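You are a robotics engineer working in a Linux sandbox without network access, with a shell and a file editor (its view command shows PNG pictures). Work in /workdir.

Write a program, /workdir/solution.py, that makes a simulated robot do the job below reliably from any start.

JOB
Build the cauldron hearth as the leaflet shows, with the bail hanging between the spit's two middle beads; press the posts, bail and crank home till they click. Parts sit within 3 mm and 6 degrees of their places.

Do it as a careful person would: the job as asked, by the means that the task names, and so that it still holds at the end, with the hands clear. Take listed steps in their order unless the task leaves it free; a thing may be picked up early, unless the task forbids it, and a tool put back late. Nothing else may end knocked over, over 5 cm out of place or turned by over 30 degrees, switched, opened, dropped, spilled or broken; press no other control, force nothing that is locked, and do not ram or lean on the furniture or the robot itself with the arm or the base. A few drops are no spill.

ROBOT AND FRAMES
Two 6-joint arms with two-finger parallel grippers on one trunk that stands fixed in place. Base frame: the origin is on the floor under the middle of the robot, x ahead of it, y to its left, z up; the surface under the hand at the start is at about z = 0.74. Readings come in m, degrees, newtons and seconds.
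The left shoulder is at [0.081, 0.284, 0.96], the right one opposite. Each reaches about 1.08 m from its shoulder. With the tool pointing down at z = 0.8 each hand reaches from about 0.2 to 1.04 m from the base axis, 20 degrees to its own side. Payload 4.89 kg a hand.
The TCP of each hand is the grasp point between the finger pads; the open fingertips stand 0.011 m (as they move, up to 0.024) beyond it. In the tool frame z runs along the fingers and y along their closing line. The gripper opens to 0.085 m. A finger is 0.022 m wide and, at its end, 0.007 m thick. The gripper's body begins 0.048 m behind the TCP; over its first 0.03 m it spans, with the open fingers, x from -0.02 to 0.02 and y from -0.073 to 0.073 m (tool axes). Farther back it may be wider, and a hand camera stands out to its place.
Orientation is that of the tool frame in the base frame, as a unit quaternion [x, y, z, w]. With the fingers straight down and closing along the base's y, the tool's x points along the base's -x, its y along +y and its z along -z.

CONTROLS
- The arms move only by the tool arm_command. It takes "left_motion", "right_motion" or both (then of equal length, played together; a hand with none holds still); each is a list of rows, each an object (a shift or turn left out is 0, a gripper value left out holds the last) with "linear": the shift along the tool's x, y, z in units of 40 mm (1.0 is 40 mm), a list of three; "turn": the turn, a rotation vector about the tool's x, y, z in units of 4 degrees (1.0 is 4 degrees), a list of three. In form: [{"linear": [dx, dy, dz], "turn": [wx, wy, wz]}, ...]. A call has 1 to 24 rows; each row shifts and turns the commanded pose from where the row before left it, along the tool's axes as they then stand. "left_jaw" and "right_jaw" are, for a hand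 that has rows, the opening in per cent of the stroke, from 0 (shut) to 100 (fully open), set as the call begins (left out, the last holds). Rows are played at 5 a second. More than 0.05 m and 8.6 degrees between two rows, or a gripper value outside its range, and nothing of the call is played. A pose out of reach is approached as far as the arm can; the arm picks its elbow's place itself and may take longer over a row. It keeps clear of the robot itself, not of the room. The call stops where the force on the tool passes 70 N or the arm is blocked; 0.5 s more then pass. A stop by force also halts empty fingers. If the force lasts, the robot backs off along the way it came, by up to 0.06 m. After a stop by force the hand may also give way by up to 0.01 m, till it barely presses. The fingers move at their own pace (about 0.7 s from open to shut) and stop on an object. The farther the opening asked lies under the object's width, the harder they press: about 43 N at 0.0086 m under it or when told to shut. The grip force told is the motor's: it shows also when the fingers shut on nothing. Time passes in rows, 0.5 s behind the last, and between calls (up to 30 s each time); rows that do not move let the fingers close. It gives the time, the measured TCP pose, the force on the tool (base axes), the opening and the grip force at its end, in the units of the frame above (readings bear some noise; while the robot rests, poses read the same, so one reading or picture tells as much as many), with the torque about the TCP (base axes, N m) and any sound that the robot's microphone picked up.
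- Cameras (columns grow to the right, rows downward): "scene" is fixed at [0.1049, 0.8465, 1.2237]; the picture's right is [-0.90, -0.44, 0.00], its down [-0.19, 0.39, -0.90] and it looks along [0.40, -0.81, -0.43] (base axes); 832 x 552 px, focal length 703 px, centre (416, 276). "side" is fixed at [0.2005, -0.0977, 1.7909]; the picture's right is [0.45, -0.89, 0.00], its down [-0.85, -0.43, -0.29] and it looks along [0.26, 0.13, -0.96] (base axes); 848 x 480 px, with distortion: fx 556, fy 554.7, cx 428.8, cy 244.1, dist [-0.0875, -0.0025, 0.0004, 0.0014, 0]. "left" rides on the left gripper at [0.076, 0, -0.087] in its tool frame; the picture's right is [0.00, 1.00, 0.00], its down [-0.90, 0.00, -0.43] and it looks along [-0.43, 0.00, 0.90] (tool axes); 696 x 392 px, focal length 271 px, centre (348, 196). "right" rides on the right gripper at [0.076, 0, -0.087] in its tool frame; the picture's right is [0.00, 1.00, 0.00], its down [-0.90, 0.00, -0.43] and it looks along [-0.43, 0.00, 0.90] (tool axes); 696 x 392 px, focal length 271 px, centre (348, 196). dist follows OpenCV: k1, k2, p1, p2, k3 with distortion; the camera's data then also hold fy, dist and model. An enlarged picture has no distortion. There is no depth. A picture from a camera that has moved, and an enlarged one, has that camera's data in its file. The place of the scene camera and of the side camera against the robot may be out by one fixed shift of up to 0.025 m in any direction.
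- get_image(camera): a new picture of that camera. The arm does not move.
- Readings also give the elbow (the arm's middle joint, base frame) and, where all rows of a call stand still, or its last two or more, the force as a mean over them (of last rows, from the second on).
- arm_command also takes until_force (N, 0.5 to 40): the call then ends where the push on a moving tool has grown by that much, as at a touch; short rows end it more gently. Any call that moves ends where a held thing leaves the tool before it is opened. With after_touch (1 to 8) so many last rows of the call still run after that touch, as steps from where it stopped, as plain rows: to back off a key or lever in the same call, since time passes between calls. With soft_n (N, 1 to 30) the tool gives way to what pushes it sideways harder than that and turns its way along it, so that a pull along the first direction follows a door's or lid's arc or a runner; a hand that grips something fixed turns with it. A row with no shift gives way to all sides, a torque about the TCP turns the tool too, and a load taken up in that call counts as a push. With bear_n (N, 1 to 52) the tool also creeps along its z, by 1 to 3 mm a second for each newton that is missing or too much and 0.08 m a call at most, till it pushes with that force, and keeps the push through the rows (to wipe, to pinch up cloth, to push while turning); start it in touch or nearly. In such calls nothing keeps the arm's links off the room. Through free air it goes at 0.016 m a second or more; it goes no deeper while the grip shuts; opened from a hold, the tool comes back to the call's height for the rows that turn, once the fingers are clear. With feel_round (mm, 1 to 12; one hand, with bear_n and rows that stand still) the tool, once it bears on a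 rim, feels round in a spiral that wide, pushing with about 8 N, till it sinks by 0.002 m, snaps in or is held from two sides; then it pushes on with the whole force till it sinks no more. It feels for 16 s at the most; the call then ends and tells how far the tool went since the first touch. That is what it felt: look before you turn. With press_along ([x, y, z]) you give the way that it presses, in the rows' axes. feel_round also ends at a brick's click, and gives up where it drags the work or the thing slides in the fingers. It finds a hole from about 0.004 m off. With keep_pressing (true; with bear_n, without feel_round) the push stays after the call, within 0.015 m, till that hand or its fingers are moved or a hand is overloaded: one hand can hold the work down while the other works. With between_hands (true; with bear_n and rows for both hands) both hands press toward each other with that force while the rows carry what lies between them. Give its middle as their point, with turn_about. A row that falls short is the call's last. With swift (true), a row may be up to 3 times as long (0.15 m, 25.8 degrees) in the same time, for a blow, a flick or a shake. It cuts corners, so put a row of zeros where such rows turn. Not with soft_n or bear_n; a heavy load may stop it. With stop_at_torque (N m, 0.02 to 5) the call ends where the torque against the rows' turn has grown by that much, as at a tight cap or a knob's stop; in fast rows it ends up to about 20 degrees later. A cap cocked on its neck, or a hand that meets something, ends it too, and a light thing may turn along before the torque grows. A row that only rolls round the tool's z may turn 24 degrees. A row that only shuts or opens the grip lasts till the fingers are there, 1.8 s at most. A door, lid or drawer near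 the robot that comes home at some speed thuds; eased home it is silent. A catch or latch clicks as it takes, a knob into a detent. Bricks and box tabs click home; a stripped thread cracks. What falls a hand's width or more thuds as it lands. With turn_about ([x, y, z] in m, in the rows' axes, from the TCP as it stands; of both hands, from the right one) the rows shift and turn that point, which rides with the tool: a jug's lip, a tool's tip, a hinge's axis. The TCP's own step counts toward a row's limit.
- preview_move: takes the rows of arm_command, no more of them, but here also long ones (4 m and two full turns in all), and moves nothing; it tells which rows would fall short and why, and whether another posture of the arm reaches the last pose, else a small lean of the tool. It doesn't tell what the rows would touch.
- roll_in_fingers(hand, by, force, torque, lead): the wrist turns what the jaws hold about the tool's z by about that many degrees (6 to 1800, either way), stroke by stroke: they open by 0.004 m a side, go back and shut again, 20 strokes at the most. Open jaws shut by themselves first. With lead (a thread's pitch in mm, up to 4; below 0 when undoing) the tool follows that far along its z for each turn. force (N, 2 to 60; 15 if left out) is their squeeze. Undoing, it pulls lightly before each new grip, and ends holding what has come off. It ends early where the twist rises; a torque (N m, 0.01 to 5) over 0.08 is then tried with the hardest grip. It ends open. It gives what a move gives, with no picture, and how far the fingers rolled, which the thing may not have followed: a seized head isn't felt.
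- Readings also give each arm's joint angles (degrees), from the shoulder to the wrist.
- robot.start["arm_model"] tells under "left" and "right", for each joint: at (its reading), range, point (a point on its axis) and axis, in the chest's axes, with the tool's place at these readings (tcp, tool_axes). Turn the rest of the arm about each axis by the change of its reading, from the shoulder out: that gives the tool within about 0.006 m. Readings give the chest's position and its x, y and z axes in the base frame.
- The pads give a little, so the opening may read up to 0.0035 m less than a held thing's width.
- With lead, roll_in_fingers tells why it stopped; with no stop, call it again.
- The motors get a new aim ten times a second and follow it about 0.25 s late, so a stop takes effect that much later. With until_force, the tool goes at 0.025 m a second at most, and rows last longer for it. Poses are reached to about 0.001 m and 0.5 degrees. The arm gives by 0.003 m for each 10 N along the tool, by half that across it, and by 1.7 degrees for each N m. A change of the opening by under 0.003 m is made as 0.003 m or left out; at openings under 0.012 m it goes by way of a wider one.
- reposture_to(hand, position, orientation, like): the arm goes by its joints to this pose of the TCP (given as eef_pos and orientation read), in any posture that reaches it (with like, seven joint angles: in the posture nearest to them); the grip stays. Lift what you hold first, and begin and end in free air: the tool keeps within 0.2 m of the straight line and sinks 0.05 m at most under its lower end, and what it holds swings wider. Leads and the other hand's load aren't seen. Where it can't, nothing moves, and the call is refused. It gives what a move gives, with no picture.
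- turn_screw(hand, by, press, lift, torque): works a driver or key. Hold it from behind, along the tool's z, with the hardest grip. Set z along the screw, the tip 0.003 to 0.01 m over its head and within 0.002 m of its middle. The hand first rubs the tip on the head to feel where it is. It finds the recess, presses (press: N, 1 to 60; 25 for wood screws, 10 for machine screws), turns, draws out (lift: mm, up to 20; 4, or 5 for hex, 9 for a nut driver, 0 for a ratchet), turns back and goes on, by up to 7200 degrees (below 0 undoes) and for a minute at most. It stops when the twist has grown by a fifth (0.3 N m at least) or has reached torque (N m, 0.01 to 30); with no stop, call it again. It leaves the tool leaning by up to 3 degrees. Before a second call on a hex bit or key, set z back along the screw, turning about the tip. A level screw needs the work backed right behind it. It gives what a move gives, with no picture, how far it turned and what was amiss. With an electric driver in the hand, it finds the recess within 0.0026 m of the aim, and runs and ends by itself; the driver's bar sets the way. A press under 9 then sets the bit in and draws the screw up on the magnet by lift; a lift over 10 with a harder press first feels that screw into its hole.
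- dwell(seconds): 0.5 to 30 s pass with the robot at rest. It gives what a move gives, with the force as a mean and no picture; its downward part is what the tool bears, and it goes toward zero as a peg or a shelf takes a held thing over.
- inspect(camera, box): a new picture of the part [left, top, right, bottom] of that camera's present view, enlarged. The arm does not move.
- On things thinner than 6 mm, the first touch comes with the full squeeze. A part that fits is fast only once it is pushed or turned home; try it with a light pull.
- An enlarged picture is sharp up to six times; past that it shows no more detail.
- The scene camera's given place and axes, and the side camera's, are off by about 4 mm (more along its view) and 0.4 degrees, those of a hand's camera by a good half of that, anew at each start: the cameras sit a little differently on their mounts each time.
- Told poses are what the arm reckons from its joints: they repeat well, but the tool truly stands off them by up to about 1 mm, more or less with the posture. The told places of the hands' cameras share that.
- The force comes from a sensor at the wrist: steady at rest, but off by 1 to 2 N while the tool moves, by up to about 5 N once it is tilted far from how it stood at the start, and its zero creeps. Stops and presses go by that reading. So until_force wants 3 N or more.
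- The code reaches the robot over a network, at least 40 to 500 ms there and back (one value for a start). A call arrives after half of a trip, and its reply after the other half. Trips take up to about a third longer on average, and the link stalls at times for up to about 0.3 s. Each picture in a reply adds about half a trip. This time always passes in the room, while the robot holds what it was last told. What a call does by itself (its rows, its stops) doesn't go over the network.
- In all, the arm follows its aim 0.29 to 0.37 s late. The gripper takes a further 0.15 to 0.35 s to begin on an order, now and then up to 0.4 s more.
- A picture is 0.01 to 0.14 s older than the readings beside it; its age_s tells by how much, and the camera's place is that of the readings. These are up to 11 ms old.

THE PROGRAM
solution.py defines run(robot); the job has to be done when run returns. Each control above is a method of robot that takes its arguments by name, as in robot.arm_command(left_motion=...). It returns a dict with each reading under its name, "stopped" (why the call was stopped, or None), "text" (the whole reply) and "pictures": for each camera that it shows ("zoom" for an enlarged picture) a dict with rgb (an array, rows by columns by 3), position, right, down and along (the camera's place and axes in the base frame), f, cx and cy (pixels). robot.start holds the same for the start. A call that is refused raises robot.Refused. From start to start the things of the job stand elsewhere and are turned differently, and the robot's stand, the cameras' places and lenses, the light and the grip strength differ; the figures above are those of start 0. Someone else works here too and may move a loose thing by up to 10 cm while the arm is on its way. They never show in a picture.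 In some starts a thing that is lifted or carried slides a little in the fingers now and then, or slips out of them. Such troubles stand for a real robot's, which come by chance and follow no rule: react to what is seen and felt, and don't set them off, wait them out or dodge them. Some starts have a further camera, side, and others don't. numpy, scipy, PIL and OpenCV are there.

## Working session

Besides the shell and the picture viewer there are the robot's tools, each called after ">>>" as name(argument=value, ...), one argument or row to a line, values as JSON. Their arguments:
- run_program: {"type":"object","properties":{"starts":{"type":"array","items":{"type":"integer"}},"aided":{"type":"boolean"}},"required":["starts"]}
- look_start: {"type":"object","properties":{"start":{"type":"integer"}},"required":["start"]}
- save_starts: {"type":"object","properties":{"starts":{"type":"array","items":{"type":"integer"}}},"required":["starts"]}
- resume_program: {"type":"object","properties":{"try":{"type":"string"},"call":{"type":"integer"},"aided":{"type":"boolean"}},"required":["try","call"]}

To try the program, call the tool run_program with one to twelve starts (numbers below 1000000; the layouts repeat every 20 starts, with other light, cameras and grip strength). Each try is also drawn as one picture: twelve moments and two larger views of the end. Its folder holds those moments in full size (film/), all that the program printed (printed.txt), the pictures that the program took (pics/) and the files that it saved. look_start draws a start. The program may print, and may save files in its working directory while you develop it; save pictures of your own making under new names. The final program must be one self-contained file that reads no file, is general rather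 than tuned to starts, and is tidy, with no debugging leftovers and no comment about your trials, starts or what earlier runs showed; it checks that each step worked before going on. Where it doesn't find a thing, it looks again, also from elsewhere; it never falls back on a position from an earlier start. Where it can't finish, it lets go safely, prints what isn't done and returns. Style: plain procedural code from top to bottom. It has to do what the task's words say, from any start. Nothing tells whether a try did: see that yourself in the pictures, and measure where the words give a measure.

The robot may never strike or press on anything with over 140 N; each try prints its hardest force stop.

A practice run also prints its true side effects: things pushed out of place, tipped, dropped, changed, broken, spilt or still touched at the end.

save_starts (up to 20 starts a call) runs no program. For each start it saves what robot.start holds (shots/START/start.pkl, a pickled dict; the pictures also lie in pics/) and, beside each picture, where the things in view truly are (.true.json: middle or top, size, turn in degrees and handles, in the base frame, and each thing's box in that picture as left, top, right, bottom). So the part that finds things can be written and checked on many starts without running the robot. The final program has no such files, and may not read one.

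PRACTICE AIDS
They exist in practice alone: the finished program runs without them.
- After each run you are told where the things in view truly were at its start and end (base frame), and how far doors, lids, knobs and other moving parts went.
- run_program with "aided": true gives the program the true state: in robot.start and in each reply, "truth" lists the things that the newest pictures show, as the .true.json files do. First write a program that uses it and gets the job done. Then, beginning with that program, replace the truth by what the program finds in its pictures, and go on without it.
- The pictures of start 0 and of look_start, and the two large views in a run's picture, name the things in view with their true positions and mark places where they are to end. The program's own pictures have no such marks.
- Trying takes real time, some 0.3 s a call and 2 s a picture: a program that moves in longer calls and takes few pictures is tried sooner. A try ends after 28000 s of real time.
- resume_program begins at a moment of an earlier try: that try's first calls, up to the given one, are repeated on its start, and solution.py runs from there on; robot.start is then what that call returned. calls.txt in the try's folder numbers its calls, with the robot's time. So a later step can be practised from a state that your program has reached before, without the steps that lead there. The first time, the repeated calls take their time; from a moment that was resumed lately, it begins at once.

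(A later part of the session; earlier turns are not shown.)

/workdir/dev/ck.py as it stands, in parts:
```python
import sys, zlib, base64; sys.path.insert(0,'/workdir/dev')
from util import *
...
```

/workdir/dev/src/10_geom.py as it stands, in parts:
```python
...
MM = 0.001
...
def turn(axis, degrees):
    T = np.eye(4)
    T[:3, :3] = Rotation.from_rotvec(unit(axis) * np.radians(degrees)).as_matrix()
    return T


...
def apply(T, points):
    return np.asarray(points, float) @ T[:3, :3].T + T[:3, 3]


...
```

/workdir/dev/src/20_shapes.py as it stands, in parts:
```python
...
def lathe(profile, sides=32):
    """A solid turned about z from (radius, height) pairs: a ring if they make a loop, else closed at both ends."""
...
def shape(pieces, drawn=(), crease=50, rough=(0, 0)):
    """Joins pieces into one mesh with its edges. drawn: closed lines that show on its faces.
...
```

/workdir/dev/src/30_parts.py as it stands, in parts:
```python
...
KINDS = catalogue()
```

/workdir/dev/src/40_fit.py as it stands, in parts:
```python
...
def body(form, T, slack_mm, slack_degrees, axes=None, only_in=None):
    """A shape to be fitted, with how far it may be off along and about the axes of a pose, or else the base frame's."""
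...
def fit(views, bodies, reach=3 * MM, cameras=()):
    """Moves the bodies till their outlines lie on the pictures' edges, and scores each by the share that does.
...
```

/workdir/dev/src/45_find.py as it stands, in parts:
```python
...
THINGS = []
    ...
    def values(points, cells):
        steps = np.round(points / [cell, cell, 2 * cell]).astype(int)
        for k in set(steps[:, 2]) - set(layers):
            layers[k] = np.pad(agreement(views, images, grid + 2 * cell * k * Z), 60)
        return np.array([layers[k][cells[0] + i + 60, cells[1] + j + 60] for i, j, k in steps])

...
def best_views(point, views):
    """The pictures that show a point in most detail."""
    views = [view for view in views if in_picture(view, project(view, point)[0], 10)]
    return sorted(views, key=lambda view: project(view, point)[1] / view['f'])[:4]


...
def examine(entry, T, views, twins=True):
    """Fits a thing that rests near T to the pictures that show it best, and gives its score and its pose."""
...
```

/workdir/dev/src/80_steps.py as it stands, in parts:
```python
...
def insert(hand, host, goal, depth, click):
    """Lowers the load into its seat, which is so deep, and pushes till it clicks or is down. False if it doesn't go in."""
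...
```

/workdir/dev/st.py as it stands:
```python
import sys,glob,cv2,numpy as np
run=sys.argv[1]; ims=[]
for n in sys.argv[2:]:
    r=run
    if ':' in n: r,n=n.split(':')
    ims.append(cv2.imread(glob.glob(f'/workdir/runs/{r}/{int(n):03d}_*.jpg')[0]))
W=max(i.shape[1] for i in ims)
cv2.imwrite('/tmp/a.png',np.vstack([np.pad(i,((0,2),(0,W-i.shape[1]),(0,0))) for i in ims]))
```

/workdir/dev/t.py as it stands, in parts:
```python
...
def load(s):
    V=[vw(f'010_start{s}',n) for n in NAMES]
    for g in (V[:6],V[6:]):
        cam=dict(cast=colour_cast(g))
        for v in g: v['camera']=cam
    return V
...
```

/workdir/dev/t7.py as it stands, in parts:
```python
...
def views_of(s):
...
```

View /tmp/a.png

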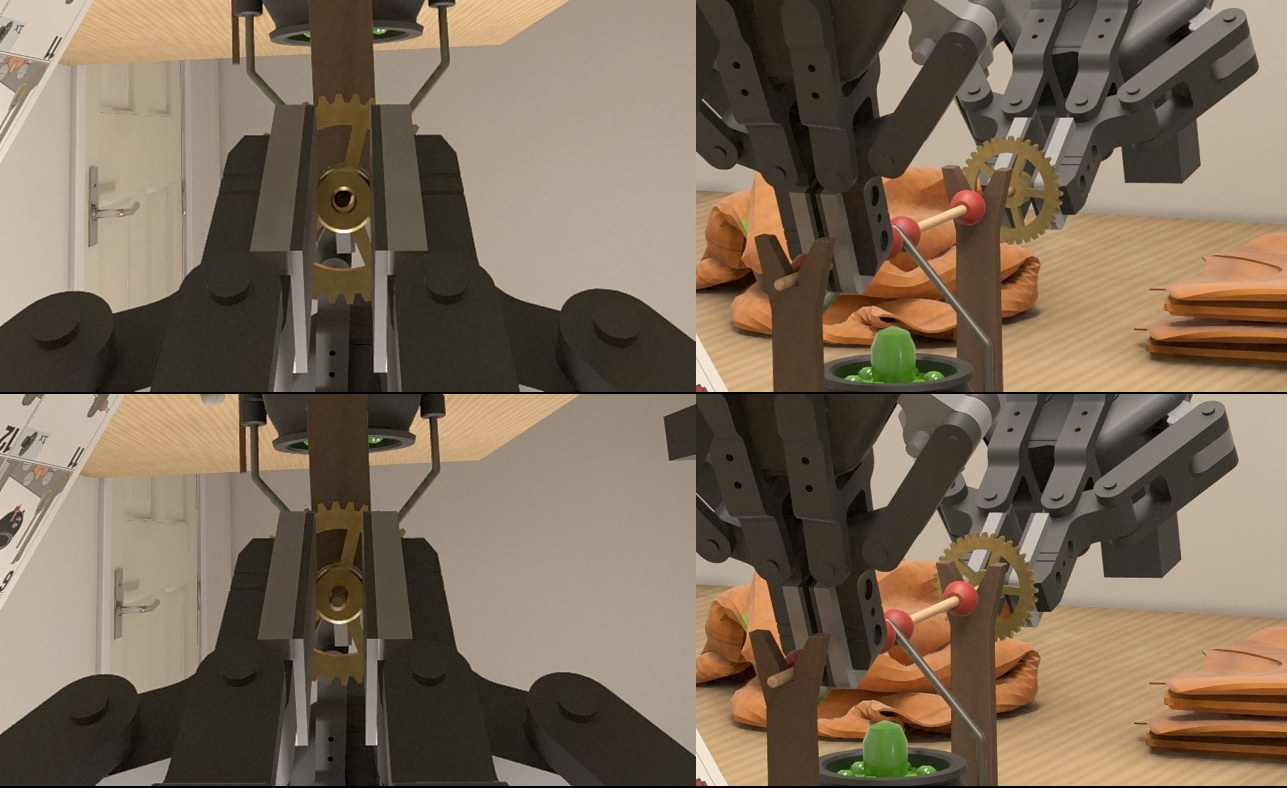

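```bash
cd /workdir; tail -32 runs/016_start9/log.txt | cut -c1-230; ls runs/016_start9/*.jpg | tail -6; grep -n "grip spit" runs/016_*/log.txt runs/014_*/log.txt | cut -c1-150
python3 - <<'E'
import json,glob
for s in range(20):
    fs=glob.glob(f'/workdir/shots/{s}/pics/*.true.json'); d={}
    for f in fs:
        j=json.load(open(f)); j=j if isinstance(j,list) else j.get('things',j)
        for t in j: d[t['name']]=t
    print(s,{k.split()[-2][:4]+k.split()[-1][:4]:[round(x,2) for x in (v.get('middle') or v.get('top'))[:2]] for k,v in d.items() if any(w in k for w in('base','gear','spit','crank','cauldron'))})
E
```

```text
[379s c179] SITS plug [-0.3  0.  -0.4 -0.1 -0.1  0.6]
[392s c186] refit bail 0.68 0.52 moved [-0.09  -0.61  -0.008] tilt 0.5 1
[395s c187] grip bail right cost 0.36 tilt 1 [ 0.554 -0.203  0.817]
[402s c191] closed 0.003 [1.68 0.67 1.34] [0.342 0.459 0.408]
[409s c195] measure_ bail [0.75 0.96] [0.7  0.73] part [-0.6  0.1  1.6 -0.3  0.4  0. ] host [-0.  -0.1  0.1  0.2  0.2 -0.1]
[416s c200] measure_ bail [0.75 0.94] [0.68 0.73] part [ 0.1 -0.1 -0.5  0.1  0.   0.1] host [ 0.2 -0.  -0.   0.2  0.1 -0.1]
[424s c203] in [ 0.1  0.3  1.4  0.  -0.1 -0.1] [1.  1.2 2.1]
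[426s c204] bear 10 [-0.1  0.3  1.1  0.1 -0.2 -0.1] [0.25 0.66 8.36] 
[429s c205]    SOUND heard: snap ['stopped', 'text', 'time_s', 'heard', 'pictures']
[429s c205] bear 15 [ 0.3  0.6  0.2  0.  -0.  -0.1] [-1.2  -0.45 13.85] heard: snap
[433s c209] sits_ bail [0.87 0.92] [0.77 0.72] part [-0.   0.3  0.2  0.   0.  -0.1] host [-0.1  0.5 -0.   0.2  0.1 -0.1]
[433s c209] SITS bail [-0.  -0.1  0.2 -0.2 -0.  -0. ]
[433s c209] CHECKPOINT bail
[459s c219] refit spit 0.77 0.5 moved [ 0.039 14.152 -0.035] tilt 89.9 1
[467s c221] grip spit left cost 1.65 tilt 15 [0.346 0.14  0.779]
[475s c225] closed 0.0033 [0.23 1.16 1.17] [0.219 0.562 0.158]
[482s c229] measure_ spit [0.92 0.43] [0.8  0.77] part [-0.3 -0.5 -0.3  0.3 -0.2 -0.5] host [-0.3 -0.5 -0.6  0.3  0.1 -0.1]
[496s c236] measure_ spit [0.59 0.34] [0.03 0.1 ] part [-4.9 -0.8 -5.6  1.8  0.6 -3.2] host [-0.6 -0.3  0.1 -0.  -0.1  0.7]
[496s c236] Traceback (most recent call last):
  File "solution.py", line 1732, in run
    hang(spit, C, bail, [B] + [t for t in THINGS if t['name'] == 'post'])
    ~~~~^^^^^^^^^^^^^^^^^^^^^^^^^^^^^^^^^^^^^^^^^^^^^^^^^^^^^^^^^^^^^^^^^
  File "solution.py", line 1597, in hang
    T = measure(hand, hosts, cloud_of(cauldron)) @ goal @ inv(hand['grip'])
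        ~~~~~~~^^^^^^^^^^^^^^^^^^^^^^^^^^^^^^^^^
  File "solution.py", line 1450, in measure
    part, seat = compare(hand, thing, ([2, 0.4, 2], [2, 6, 3], pads), hosts, np.r_[cloud_of(thing), points], 'measure_')
                 ~~~~~~~^^^^^^^^^^^^^^^^^^^^^^^^^^^^^^^^^^^^^^^^^^^^^^^^^^^^^^^^^^^^^^^^^^^^^^^^^^^^^^^^^^^^^^^^^^^^^^^^
  File "solution.py", line 1440, in compare
    raise Trouble(f'the {host["name"]} is not where it was')
<run_path>.Trouble: the cauldron is not where it was

runs/016_start9/019_measure_bail.jpg
runs/016_start9/020_measure_bail.jpg
runs/016_start9/021_sits_bail.jpg
runs/016_start9/022_refit_spit.jpg
runs/016_start9/023_measure_spit.jpg
runs/016_start9/024_measure_spit.jpg
runs/016_start2/log.txt:60:[413s c217] grip spit left cost 1.18 tilt 15 [ 0.469 -0.023  0.779]
runs/016_start3/log.txt:56:[375s c205] grip spit right cost 1.29 tilt 15 [ 0.468 -0.256  0.778]
runs/016_start7/log.txt:58:[480s c217] grip spit right cost 1.43 tilt 16 [ 0.3   -0.164  0.778]
runs/016_start9/log.txt:57:[467s c221] grip spit left cost 1.65 tilt 15 [0.346 0.14  0.779]Traceback (most recent call last):
  File "<stdin>", line 7, in <module>
TypeError: 'NoneType' object is not subscriptable
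```

```bash
cd /workdir; python3 dev/st.py 016_start9 22 23 24; sed -n 228,238p runs/016_start9/calls.txt
python3 - <<'E'
import json,glob
for s in range(20):
    fs=glob.glob(f'/workdir/shots/{s}/pics/*.true.json'); d={}
    for f in fs:
        j=json.load(open(f)); j=j if isinstance(j,list) else j.get('things',j)
        for t in j: d[t['name']]=t
    if s==0: print(list(d.values())[0])
    print(s,{k.split()[-2][:4]+k.split()[-1][:4]:[round(x,2) for x in next(v[q] for q in v if isinstance(v[q],list) and len(v[q])==3)[:2]] for k,v in d.items() if any(w in k for w in('base','gear','spit','crank','cauldron'))})
E
```

```text
228 481.9 s inspect
229 482.4 s inspect
230 487.5 s arm_command
231 489.1 s arm_command
232 490.7 s arm_command
233 492.2 s arm_command
234 496.2 s arm_command
235 496.6 s inspect
236 497.1 s inspect
{'name': 'hearth base', 'centre': [0.484, 0.038, 0.757], 'size': [0.2, 0.132, 0.023], 'yaw': -88.0, 'tilt': 0, 'foot_top_z': [0.746, 0.769], 'box': [0, 0, 185, 118]}
0 {'hearbase': [0.48, 0.04], 'luggcaul': [0.46, -0.14], 'beadspit': [0.35, 0.02], 'spitgear': [0.3, -0.31]}
1 {'hearbase': [0.48, -0.02], 'luggcaul': [0.46, -0.2], 'beadspit': [0.35, -0.04], 'spitgear': [0.47, -0.37]}
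2 {'hearbase': [0.61, 0.07], 'luggcaul': [0.57, -0.11], 'beadspit': [0.47, 0.06], 'spitgear': [0.51, 0.07]}
3 {'hearbase': [0.6, -0.16], 'luggcaul': [0.56, -0.32], 'beadspit': [0.47, -0.17], 'spitgear': [0.43, -0.5]}
4 {'hearbase': [0.53, -0.11], 'luggcaul': [0.5, -0.28], 'beadspit': [0.4, -0.12], 'spitgear': [0.66, -0.41]}
5 {'hearbase': [0.53, -0.09], 'luggcaul': [0.5, -0.27], 'beadspit': [0.4, -0.1], 'spitgear': [0.34, -0.16]}
6 {'hearbase': [0.58, 0.09], 'luggcaul': [0.52, -0.07], 'beadspit': [0.45, 0.08], 'spitgear': [0.7, -0.24]}
7 {'hearbase': [0.43, -0.06], 'luggcaul': [0.38, -0.23], 'beadspit': [0.3, -0.08], 'spitgear': [0.36, -0.42]}
8 {'hearbase': [0.53, -0.03], 'luggcaul': [0.49, -0.2], 'beadspit': [0.4, -0.05], 'spitgear': [0.41, -0.18]}
9 {'hearbase': [0.48, 0.04], 'luggcaul': [0.37, -0.13], 'beadspit': [0.34, 0.03], 'spitgear': [0.51, -0.29]}
10 {'hearbase': [0.56, -0.03], 'luggcaul': [0.53, -0.2], 'beadspit': [0.42, -0.06], 'spitgear': [0.6, -0.27]}
11 {'hearbase': [0.62, -0.02], 'luggcaul': [0.6, -0.19], 'beadspit': [0.48, -0.04], 'spitgear': [0.57, -0.31]}
12 {'hearbase': [0.59, -0.02], 'luggcaul': [0.56, -0.2], 'beadspit': [0.46, -0.02], 'spitgear': [0.46, -0.38]}
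13 {'hearbase': [0.43, -0.01], 'luggcaul': [0.37, -0.19], 'beadspit': [0.29, -0.02], 'spitgear': [0.24, -0.08]}
14 {'hearbase': [0.44, 0.02], 'luggcaul': [0.4, -0.17], 'beadspit': [0.31, 0.01], 'spitgear': [0.44, -0.25]}
15 {'hearbase': [0.52, -0.01], 'luggcaul': [0.47, -0.19], 'beadspit': [0.39, -0.03], 'spitgear': [0.39, -0.19]}
16 {'hearbase': [0.43, 0.14], 'luggcaul': [0.35, -0.02], 'beadspit': [0.29, 0.13], 'spitgear': [0.35, -0.1]}
17 {'hearbase': [0.59, 0.09], 'luggcaul': [0.56, -0.09], 'beadspit': [0.45, 0.07], 'spitgear': [0.48, -0.07]}
18 {'hearbase': [0.63, -0.03], 'luggcaul': [0.54, -0.23], 'beadspit': [0.5, -0.05], 'spitgear': [0.65, -0.3]}
19 {'hearbase': [0.67, 0.04], 'luggcaul': [0.57, -0.14], 'beadspit': [0.53, 0.03], 'spitgear': [0.77, -0.21]}
```

View /tmp/a.png

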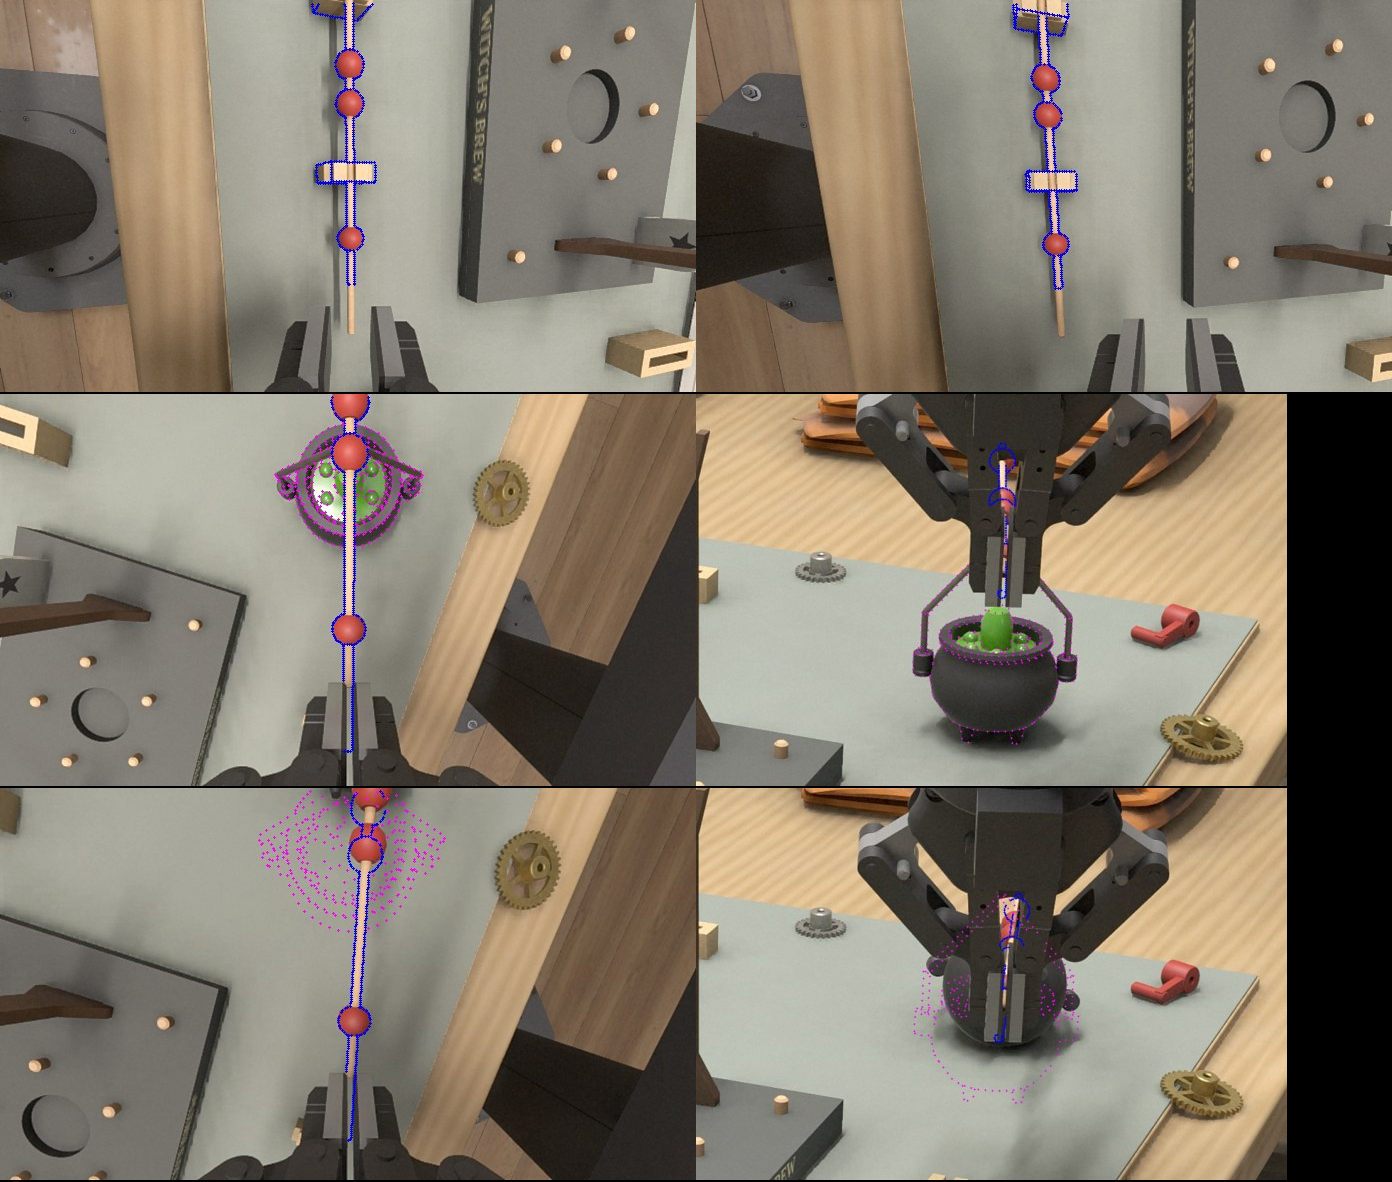

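```bash
cd /workdir; cat dev/t7.py; cat dev/src/40_fit.py; ls /tmp/w*.pkl
```

```text
from util import *
load_src(globals()); G=globals()
import time
def log(*a): pass
def snap(*a): pass
def views_of(s):
    V=[vw(f'010_start{s}',n) for n in NAMES]
    for g in (V[:6],V[6:]):
        cam=dict(cast=colour_cast(g))
        for v in g: v['camera']=cam; v['screens']=[]
    F=[vw(f'010_start{s}',h+'_fingers') for h in ('left','right')]
    fb=[body(fingers(f['width']),f['tool'],0.05,0.02,only_in=f) for f in F]
    for f,b,g in zip(F,fb,(V[:6],V[6:])):
        fit([f],[b],6e-3,[([f],3,0.05)])
        for v in g: v['pose']=v['told']@inv(f['told'])@f['pose']
    ROOM.clear(); ROOM.update(table=0.74,holders=[])
    THINGS[:] = [dict(name=name, kind=KINDS[name], pose=NOWHERE, on=None) for name in KIT for _ in range(KIT[name])]
    assert furnish(V)
    b=body(KINDS['base']['form'],ROOM['base']['pose'],5,[0.1,0.1,3])
    fit(V+F,[b]+fb,3e-3,[(V[:6]+F[:1],3,0.3),(V[6:]+F[1:],3,0.3)])
    ROOM['base']['pose']=b['pose']; level=b['pose'][2,3]-0.016
    ROOM['mat']['pose'], ROOM['table'] = raised(ROOM['mat']['pose'], level), level - 6 * MM
    return V
if __name__=='__main__':
  for s in map(int,sys.argv[1:]):
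    t0=time.time(); V=views_of(s); find_lost(V,False)
    sp=[t for t in THINGS if t['name']=='spit'][0]; e=sp['kind']
    c=[t for t in THINGS if t['name']=='cauldron'][0]
    print(s,[t['name'] for t in lost()],'spit z',np.round(sp['pose'][:3,2],2),[round(examine(e,T,V,False)[0],2) for T in (sp['pose'],sp['pose']@turn(X,180))],'caul',round(heading(c['pose'][:3,0]))%180,round(time.time()-t0),flush=True)
    pickle.dump(dict(room={k:(v['pose'] if isinstance(v,dict) else v) for k,v in ROOM.items()},poses=[t['pose'] for t in THINGS]),open(f'/tmp/w{s}.pkl','wb'))

# ---------------------------------------------------------------- fitting shapes to pictures

def as_view(picture, camera):
    told = shift(picture['position'])
    axes = np.column_stack([picture['right'], picture['down'], picture['along']])
    told[:3, :3] = Rotation.from_matrix(axes).as_matrix()
    lab = cv2.cvtColor(picture['rgb'].astype(np.float32) / 255, cv2.COLOR_RGB2Lab)
    return dict(pose=told @ camera['correction'], told=told, camera=camera, f=picture['f'], rgb=picture['rgb'],
                centre=np.array([picture['cx'], picture['cy']]) - 0.5,
                lab=cv2.GaussianBlur(lab, (0, 0), 0.8) * np.float32([1, 1.5, 1.5]), screens=[])


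def project(view, points):
    """Pixels and depths of points of the base frame."""
    c = apply(inv(view['pose']), points)
    return c[..., :2] / np.maximum(c[..., 2:], 1e-3) * view['f'] + view['centre'], c[..., 2]


def rays(view, pixels):
    flat = (np.asarray(pixels, float) - view['centre']) / view['f']
    return np.concatenate([flat, np.ones_like(flat[..., :1])], -1) @ view['pose'][:3, :3].T


def on_level(view, pixels, z):
    d, eye = rays(view, pixels), view['pose'][:3, 3]
    return eye + d * (z - eye[2]) / d[..., 2:]


def in_picture(view, pixels, margin=3):
    size = np.array(view['rgb'].shape[1::-1])
    return ((pixels > margin) & (pixels < size - 1 - margin)).all(-1)


def sample(image, pixels):
    pixels = pixels.astype(np.float32)
    return cv2.remap(image, pixels[..., 0], pixels[..., 1], cv2.INTER_LINEAR, borderMode=cv2.BORDER_REPLICATE)


def facing(form, T, view):
    eye = apply(inv(T), view['pose'][:3, 3])
    return ((eye - form['points'][form['faces'][:, 0]]) * form['normals']).sum(1) > 0


def hidden(view, points, solids):
    """Which points lie behind one of the solids, given as (shape, pose)."""
    pixels, depth = project(view, points)
    out = np.zeros(len(points), bool)
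    for form, T in solids:
        uv, z = project(view, apply(T, form['points']))
        faces = form['faces'][facing(form, T, view) & (z[form['faces']] > 0.01).all(1)]
        corners = uv[faces]
        low, high = corners.min(1), corners.max(1)
        i, j = np.nonzero((pixels[:, :1] >= low[:, 0]) & (pixels[:, :1] <= high[:, 0])
                          & (pixels[:, 1:] >= low[:, 1]) & (pixels[:, 1:] <= high[:, 1]))
        a, b, c = corners[j].transpose(1, 0, 2)
        shares = np.c_[side_of(b, c, pixels[i]), side_of(c, a, pixels[i]), side_of(a, b, pixels[i])]
        shares /= np.minimum(shares.sum(1, keepdims=True), -1e-12)
        nearness = (shares / z[faces[j]]).sum(1)
        out[i[(shares > 0).all(1) & (nearness * (depth[i] - 0.4 * MM) > 1)]] = True
    return out


def outline(view, form, T, others=(), count=260):
    """Points on the visible edges of a shape: its frame's coordinates and each edge's normal in the picture."""
    front = facing(form, T, view)[form['beside']]
    shown = (front[:, 0] != front[:, 1]) | (form['sharp'] & front.any(1))
    edges = np.r_[form['edges'][shown], form['lines']]
    ends, depth = project(view, apply(T, edges))
    step = ends[:, 1] - ends[:, 0]
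    span = np.linalg.norm(step, axis=1) * (depth > 0.02).all(1)
    total = np.cumsum(span)
    marks = np.arange(0.5, min(total[-1] / 2.5, 20 * count)) * max(2.5, total[-1] / (20 * count))
    k = np.minimum(np.searchsorted(total, marks), len(span) - 1)
    points = edges[k, 1] + (edges[k, 0] - edges[k, 1]) * ((total[k] - marks) / np.maximum(span[k], 1e-9))[:, None]
    keep = np.flatnonzero(in_picture(view, project(view, apply(T, points))[0]))
    keep = keep[::len(keep) // (2 * count) + 1]
    keep = keep[~hidden(view, apply(T, points[keep]), [(form, T)] + list(others) + view['screens'])]
    return points[keep], unit(step[k[keep]] @ [[0, 1], [-1, 0]])


def edge_strength(view, pixels, normals, reach):
    """How sharply the colour changes along each normal, out to reach pixels on both sides."""
    gap = max(0.7, reach / 30)
    offsets = np.arange(-np.ceil(reach / gap) - 2, np.ceil(reach / gap) + 3) * gap
    lines = pixels[:, None] + normals[:, None] * offsets[:, None]
    along = (normals @ [[0, 1], [-1, 0]])[:, None]
    colour = sum(sample(view['lab'], lines + along * s) for s in (-3, -1.5, 0, 1.5, 3)) / 5
    sideways = (sample(view['lab'], lines + along * 1.5) - sample(view['lab'], lines - along * 1.5)) / 3
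    across = np.linalg.norm(colour[:, 2:] - colour[:, :-2], axis=2) / (2 * gap)
    strength = across - 0.5 * np.linalg.norm(sideways[:, 1:-1], axis=2)
    return offsets[1:-1], np.maximum(strength, 0) * in_picture(view, lines[:, 1:-1], 1), across


def edges_near(view, pixels, normals, reach):
    """The four clearest edges along each normal: their offsets in pixels and their clearness from 0 to 1."""
    offsets, strength, across = edge_strength(view, pixels, normals, reach)
    before, here, after = across[:, :-2], across[:, 1:-1], across[:, 2:]
    peaks = np.where((here > before) & (here >= after), strength[:, 1:-1], 0)
    exact = offsets[1:-1] + (offsets[1] - offsets[0]) * (after - before) / np.maximum(
        2 * (2 * here - before - after), 1e-6)
    best = np.argsort(-peaks, axis=1)[:, :4]
    peaks = np.take_along_axis(peaks, best, 1)
    return np.take_along_axis(exact, best, 1) * (peaks > 0), peaks ** 2 / (peaks ** 2 + 1.2 ** 2)


def body(form, T, slack_mm, slack_degrees, axes=None, only_in=None):
    """A shape to be fitted, with how far it may be off along and about the axes of a pose, or else the base frame's."""
    axes = shift(T[:3, 3]) if axes is None else axes
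    slack = np.r_[np.ones(3) * slack_mm * MM, np.radians(np.ones(3) * slack_degrees)]
    carry = np.eye(6)
    carry[:3, 3:] = np.cross(np.eye(3), axes[:3, 3] - T[:3, 3]).T
    carry = np.kron(np.eye(2), axes[:3, :3].T) @ carry / slack[:, None]
    return dict(form=form, pose=T, guess=T, trust=carry.T @ carry, only_in=only_in)


def matches(view, item, others, reach):
    """Edges near a body's outline (offsets in m), and how a shift or turn of the body changes the offsets."""
    local, normals = outline(view, item['form'], item['pose'], others)
    if len(local) < 8:
        return None
    points = apply(item['pose'], local)
    pixels, depth = project(view, points)
    pixel, (rough, beyond) = np.median(depth) / view['f'], item['form']['rough']
    offsets, clearness = edges_near(view, pixels, normals, max(3.0, reach / pixel, 2.5 * rough / pixel))
    push = np.c_[normals, -(normals * (pixels - view['centre'])).sum(1) / view['f']] @ view['pose'][:3, :3].T
    return dict(points=points, push=push, offsets=offsets * (depth / view['f'])[:, None], clearness=clearness,
                blur=np.maximum(pixel, rough * (np.hypot(local[:, :1], local[:, 1:2]) > beyond)))


def lever(match, origin):
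    return np.c_[match['push'], np.cross(match['points'] - origin, match['push'])]


def fit(views, bodies, reach=3 * MM, cameras=()):
    """Moves the bodies till their outlines lie on the pictures' edges, and scores each by the share that does.

    cameras: (views, slack in mm, slack in degrees) for views whose common camera may be off too.
    """
    cameras = [(group, body(None, np.eye(4), mm, degrees)) for group, mm, degrees in cameras]
    unknowns = list(bodies) + [error for _, error in cameras]
    size = 6 * len(unknowns)
    reaches = [reach * 0.6 ** k for k in range(12) if reach * 0.6 ** k > 0.5 * MM] + [0.5 * MM, 0.4 * MM]
    for reach in reaches:
        found = []
        for view in views:
            present = [b for b in bodies if b['only_in'] is None or b['only_in'] is view]
            for item in present:
                n = [b is item for b in bodies].index(True)
                match = matches(view, item, [(b['form'], b['pose']) for b in present if b is not item], reach)
                if match is None:
                    continue
                J = np.zeros((len(match['points']), size))
                J[:, 6 * n:6 * n + 6] = lever(match, item['pose'][:3, 3])
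                for k, (group, _) in enumerate(cameras, len(bodies)):
                    if any(view is member for member in group):
                        J[:, 6 * k:6 * k + 6] = -lever(match, view['pose'][:3, 3]) @ np.kron(
                            np.eye(2), view['pose'][:3, :3])
                found.append((item, match, J))
        step = np.zeros(size)
        for width in reach * np.array([0.6, 0.5, 0.4, 0.35]):
            H, g = np.zeros((size, size)), np.zeros(size)
            for n, item in enumerate(unknowns):
                H[6 * n:6 * n + 6, 6 * n:6 * n + 6] = item['trust']
                g[6 * n:6 * n + 6] = item['trust'] @ twist_between(item['pose'], item['guess'])
            for _, match, J in found:
                spread = np.maximum(width, 0.7 * match['blur'])
                odds = match['clearness'] * np.exp(-0.5 * ((match['offsets'] - (J @ step)[:, None]) / spread) ** 2)
                odds *= min(1.0, 60 / len(J)) / (odds.sum(1, keepdims=True) + 0.15) / spread ** 2
                H += J.T @ (J * odds.sum(1)[:, None])
                g += J.T @ (odds * match['offsets']).sum(1)
            step = np.linalg.solve(H, g)
        for n, item in enumerate(unknowns):
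            item['pose'] = nudged(item['pose'], step[6 * n:6 * n + 6])
            item['doubt'] = np.sqrt(np.diag(np.linalg.inv(H))[6 * n:6 * n + 6])
        for k, (group, _) in enumerate(cameras, len(bodies)):
            for view in group:
                view['pose'] = view['pose'] @ nudged(np.eye(4), step[6 * k:6 * k + 6])
    for item in bodies:
        hits = [(m['clearness'] * (abs(m['offsets'] - (J @ step)[:, None]) < np.maximum(0.3 * MM, m['blur']))).max(1)
                for owner, m, J in found if owner is item]
        item['scores'] = [float(h.mean()) for h in hits]
        item['score'] = float(np.concatenate(hits).mean()) if hits else 0.0

/tmp/w0.pkl
/tmp/w1.pkl
/tmp/w2.pkl
/tmp/w3.pkl
/tmp/w4.pkl
/tmp/w5.pkl
/tmp/w6.pkl
/tmp/w7.pkl
/tmp/w8.pkl
/tmp/w9.pkl
/tmp/world0.pkl
/tmp/world1.pkl
/tmp/world2.pkl
/tmp/world3.pkl
/tmp/world4.pkl
/tmp/world5.pkl
/tmp/world6.pkl
/tmp/world7.pkl
/tmp/world8.pkl
/tmp/world9.pkl
```

```bash
cd /workdir/dev; export OMP_NUM_THREADS=1 OPENBLAS_NUM_THREADS=1
cat > /tmp/t.py <<'E'
import sys; sys.path.insert(0,'/workdir/dev')
from t7 import *
for s in map(int,sys.argv[1:]):
    V=views_of(s); e=KINDS['spit']
    w=pickle.load(open(f'/tmp/w{s}.pkl','rb'))
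    k=[t['name'] for t in THINGS].index('spit'); T=w['poses'][k]
    out=[]
    for U in (T, T@turn(X,180)):
        sc,P=examine(e,U,V,False)
        tip=body(shape([lathe([(1.65,88),(1.65,108)],16)]),P,0.1,0.05)
        fit(best_views(apply(P,[0,0,.098]),V),[tip],0.5*MM)
        out.append((round(sc,2),round(tip['score'],2)))
    print(s,np.round(T[:3,2],1),out,flush=True)
E
(python3 /tmp/t.py 0 1 2 3 4 & python3 /tmp/t.py 5 6 7 8 9; wait)
```

```text
0 [ 0. -1.  0.] [(0.76, 0.86), (0.69, 0.03)]
5 [-0. -1.  0.] [(0.79, 0.85), (0.73, 0.03)]
1 [ 0. -1. -0.] [(0.78, 0.87), (0.71, 0.07)]
6 [-0. -1.  0.] [(0.81, 0.85), (0.73, 0.03)]
2 [-0.1 -1.   0. ] [(0.78, 0.84), (0.71, 0.03)]
7 [ 0. -1. -0.] [(0.78, 0.8), (0.7, 0.12)]
3 [-0. -1.  0.] [(0.8, 0.88), (0.72, 0.03)]
8 [ 0.1 -1.   0. ] [(0.8, 0.8), (0.72, 0.04)]
4 [ 0. -1.  0.] [(0.8, 0.82), (0.73, 0.03)]
9 [ 0. -1.  0.] [(0.82, 0.84), (0.74, 0.04)]
```

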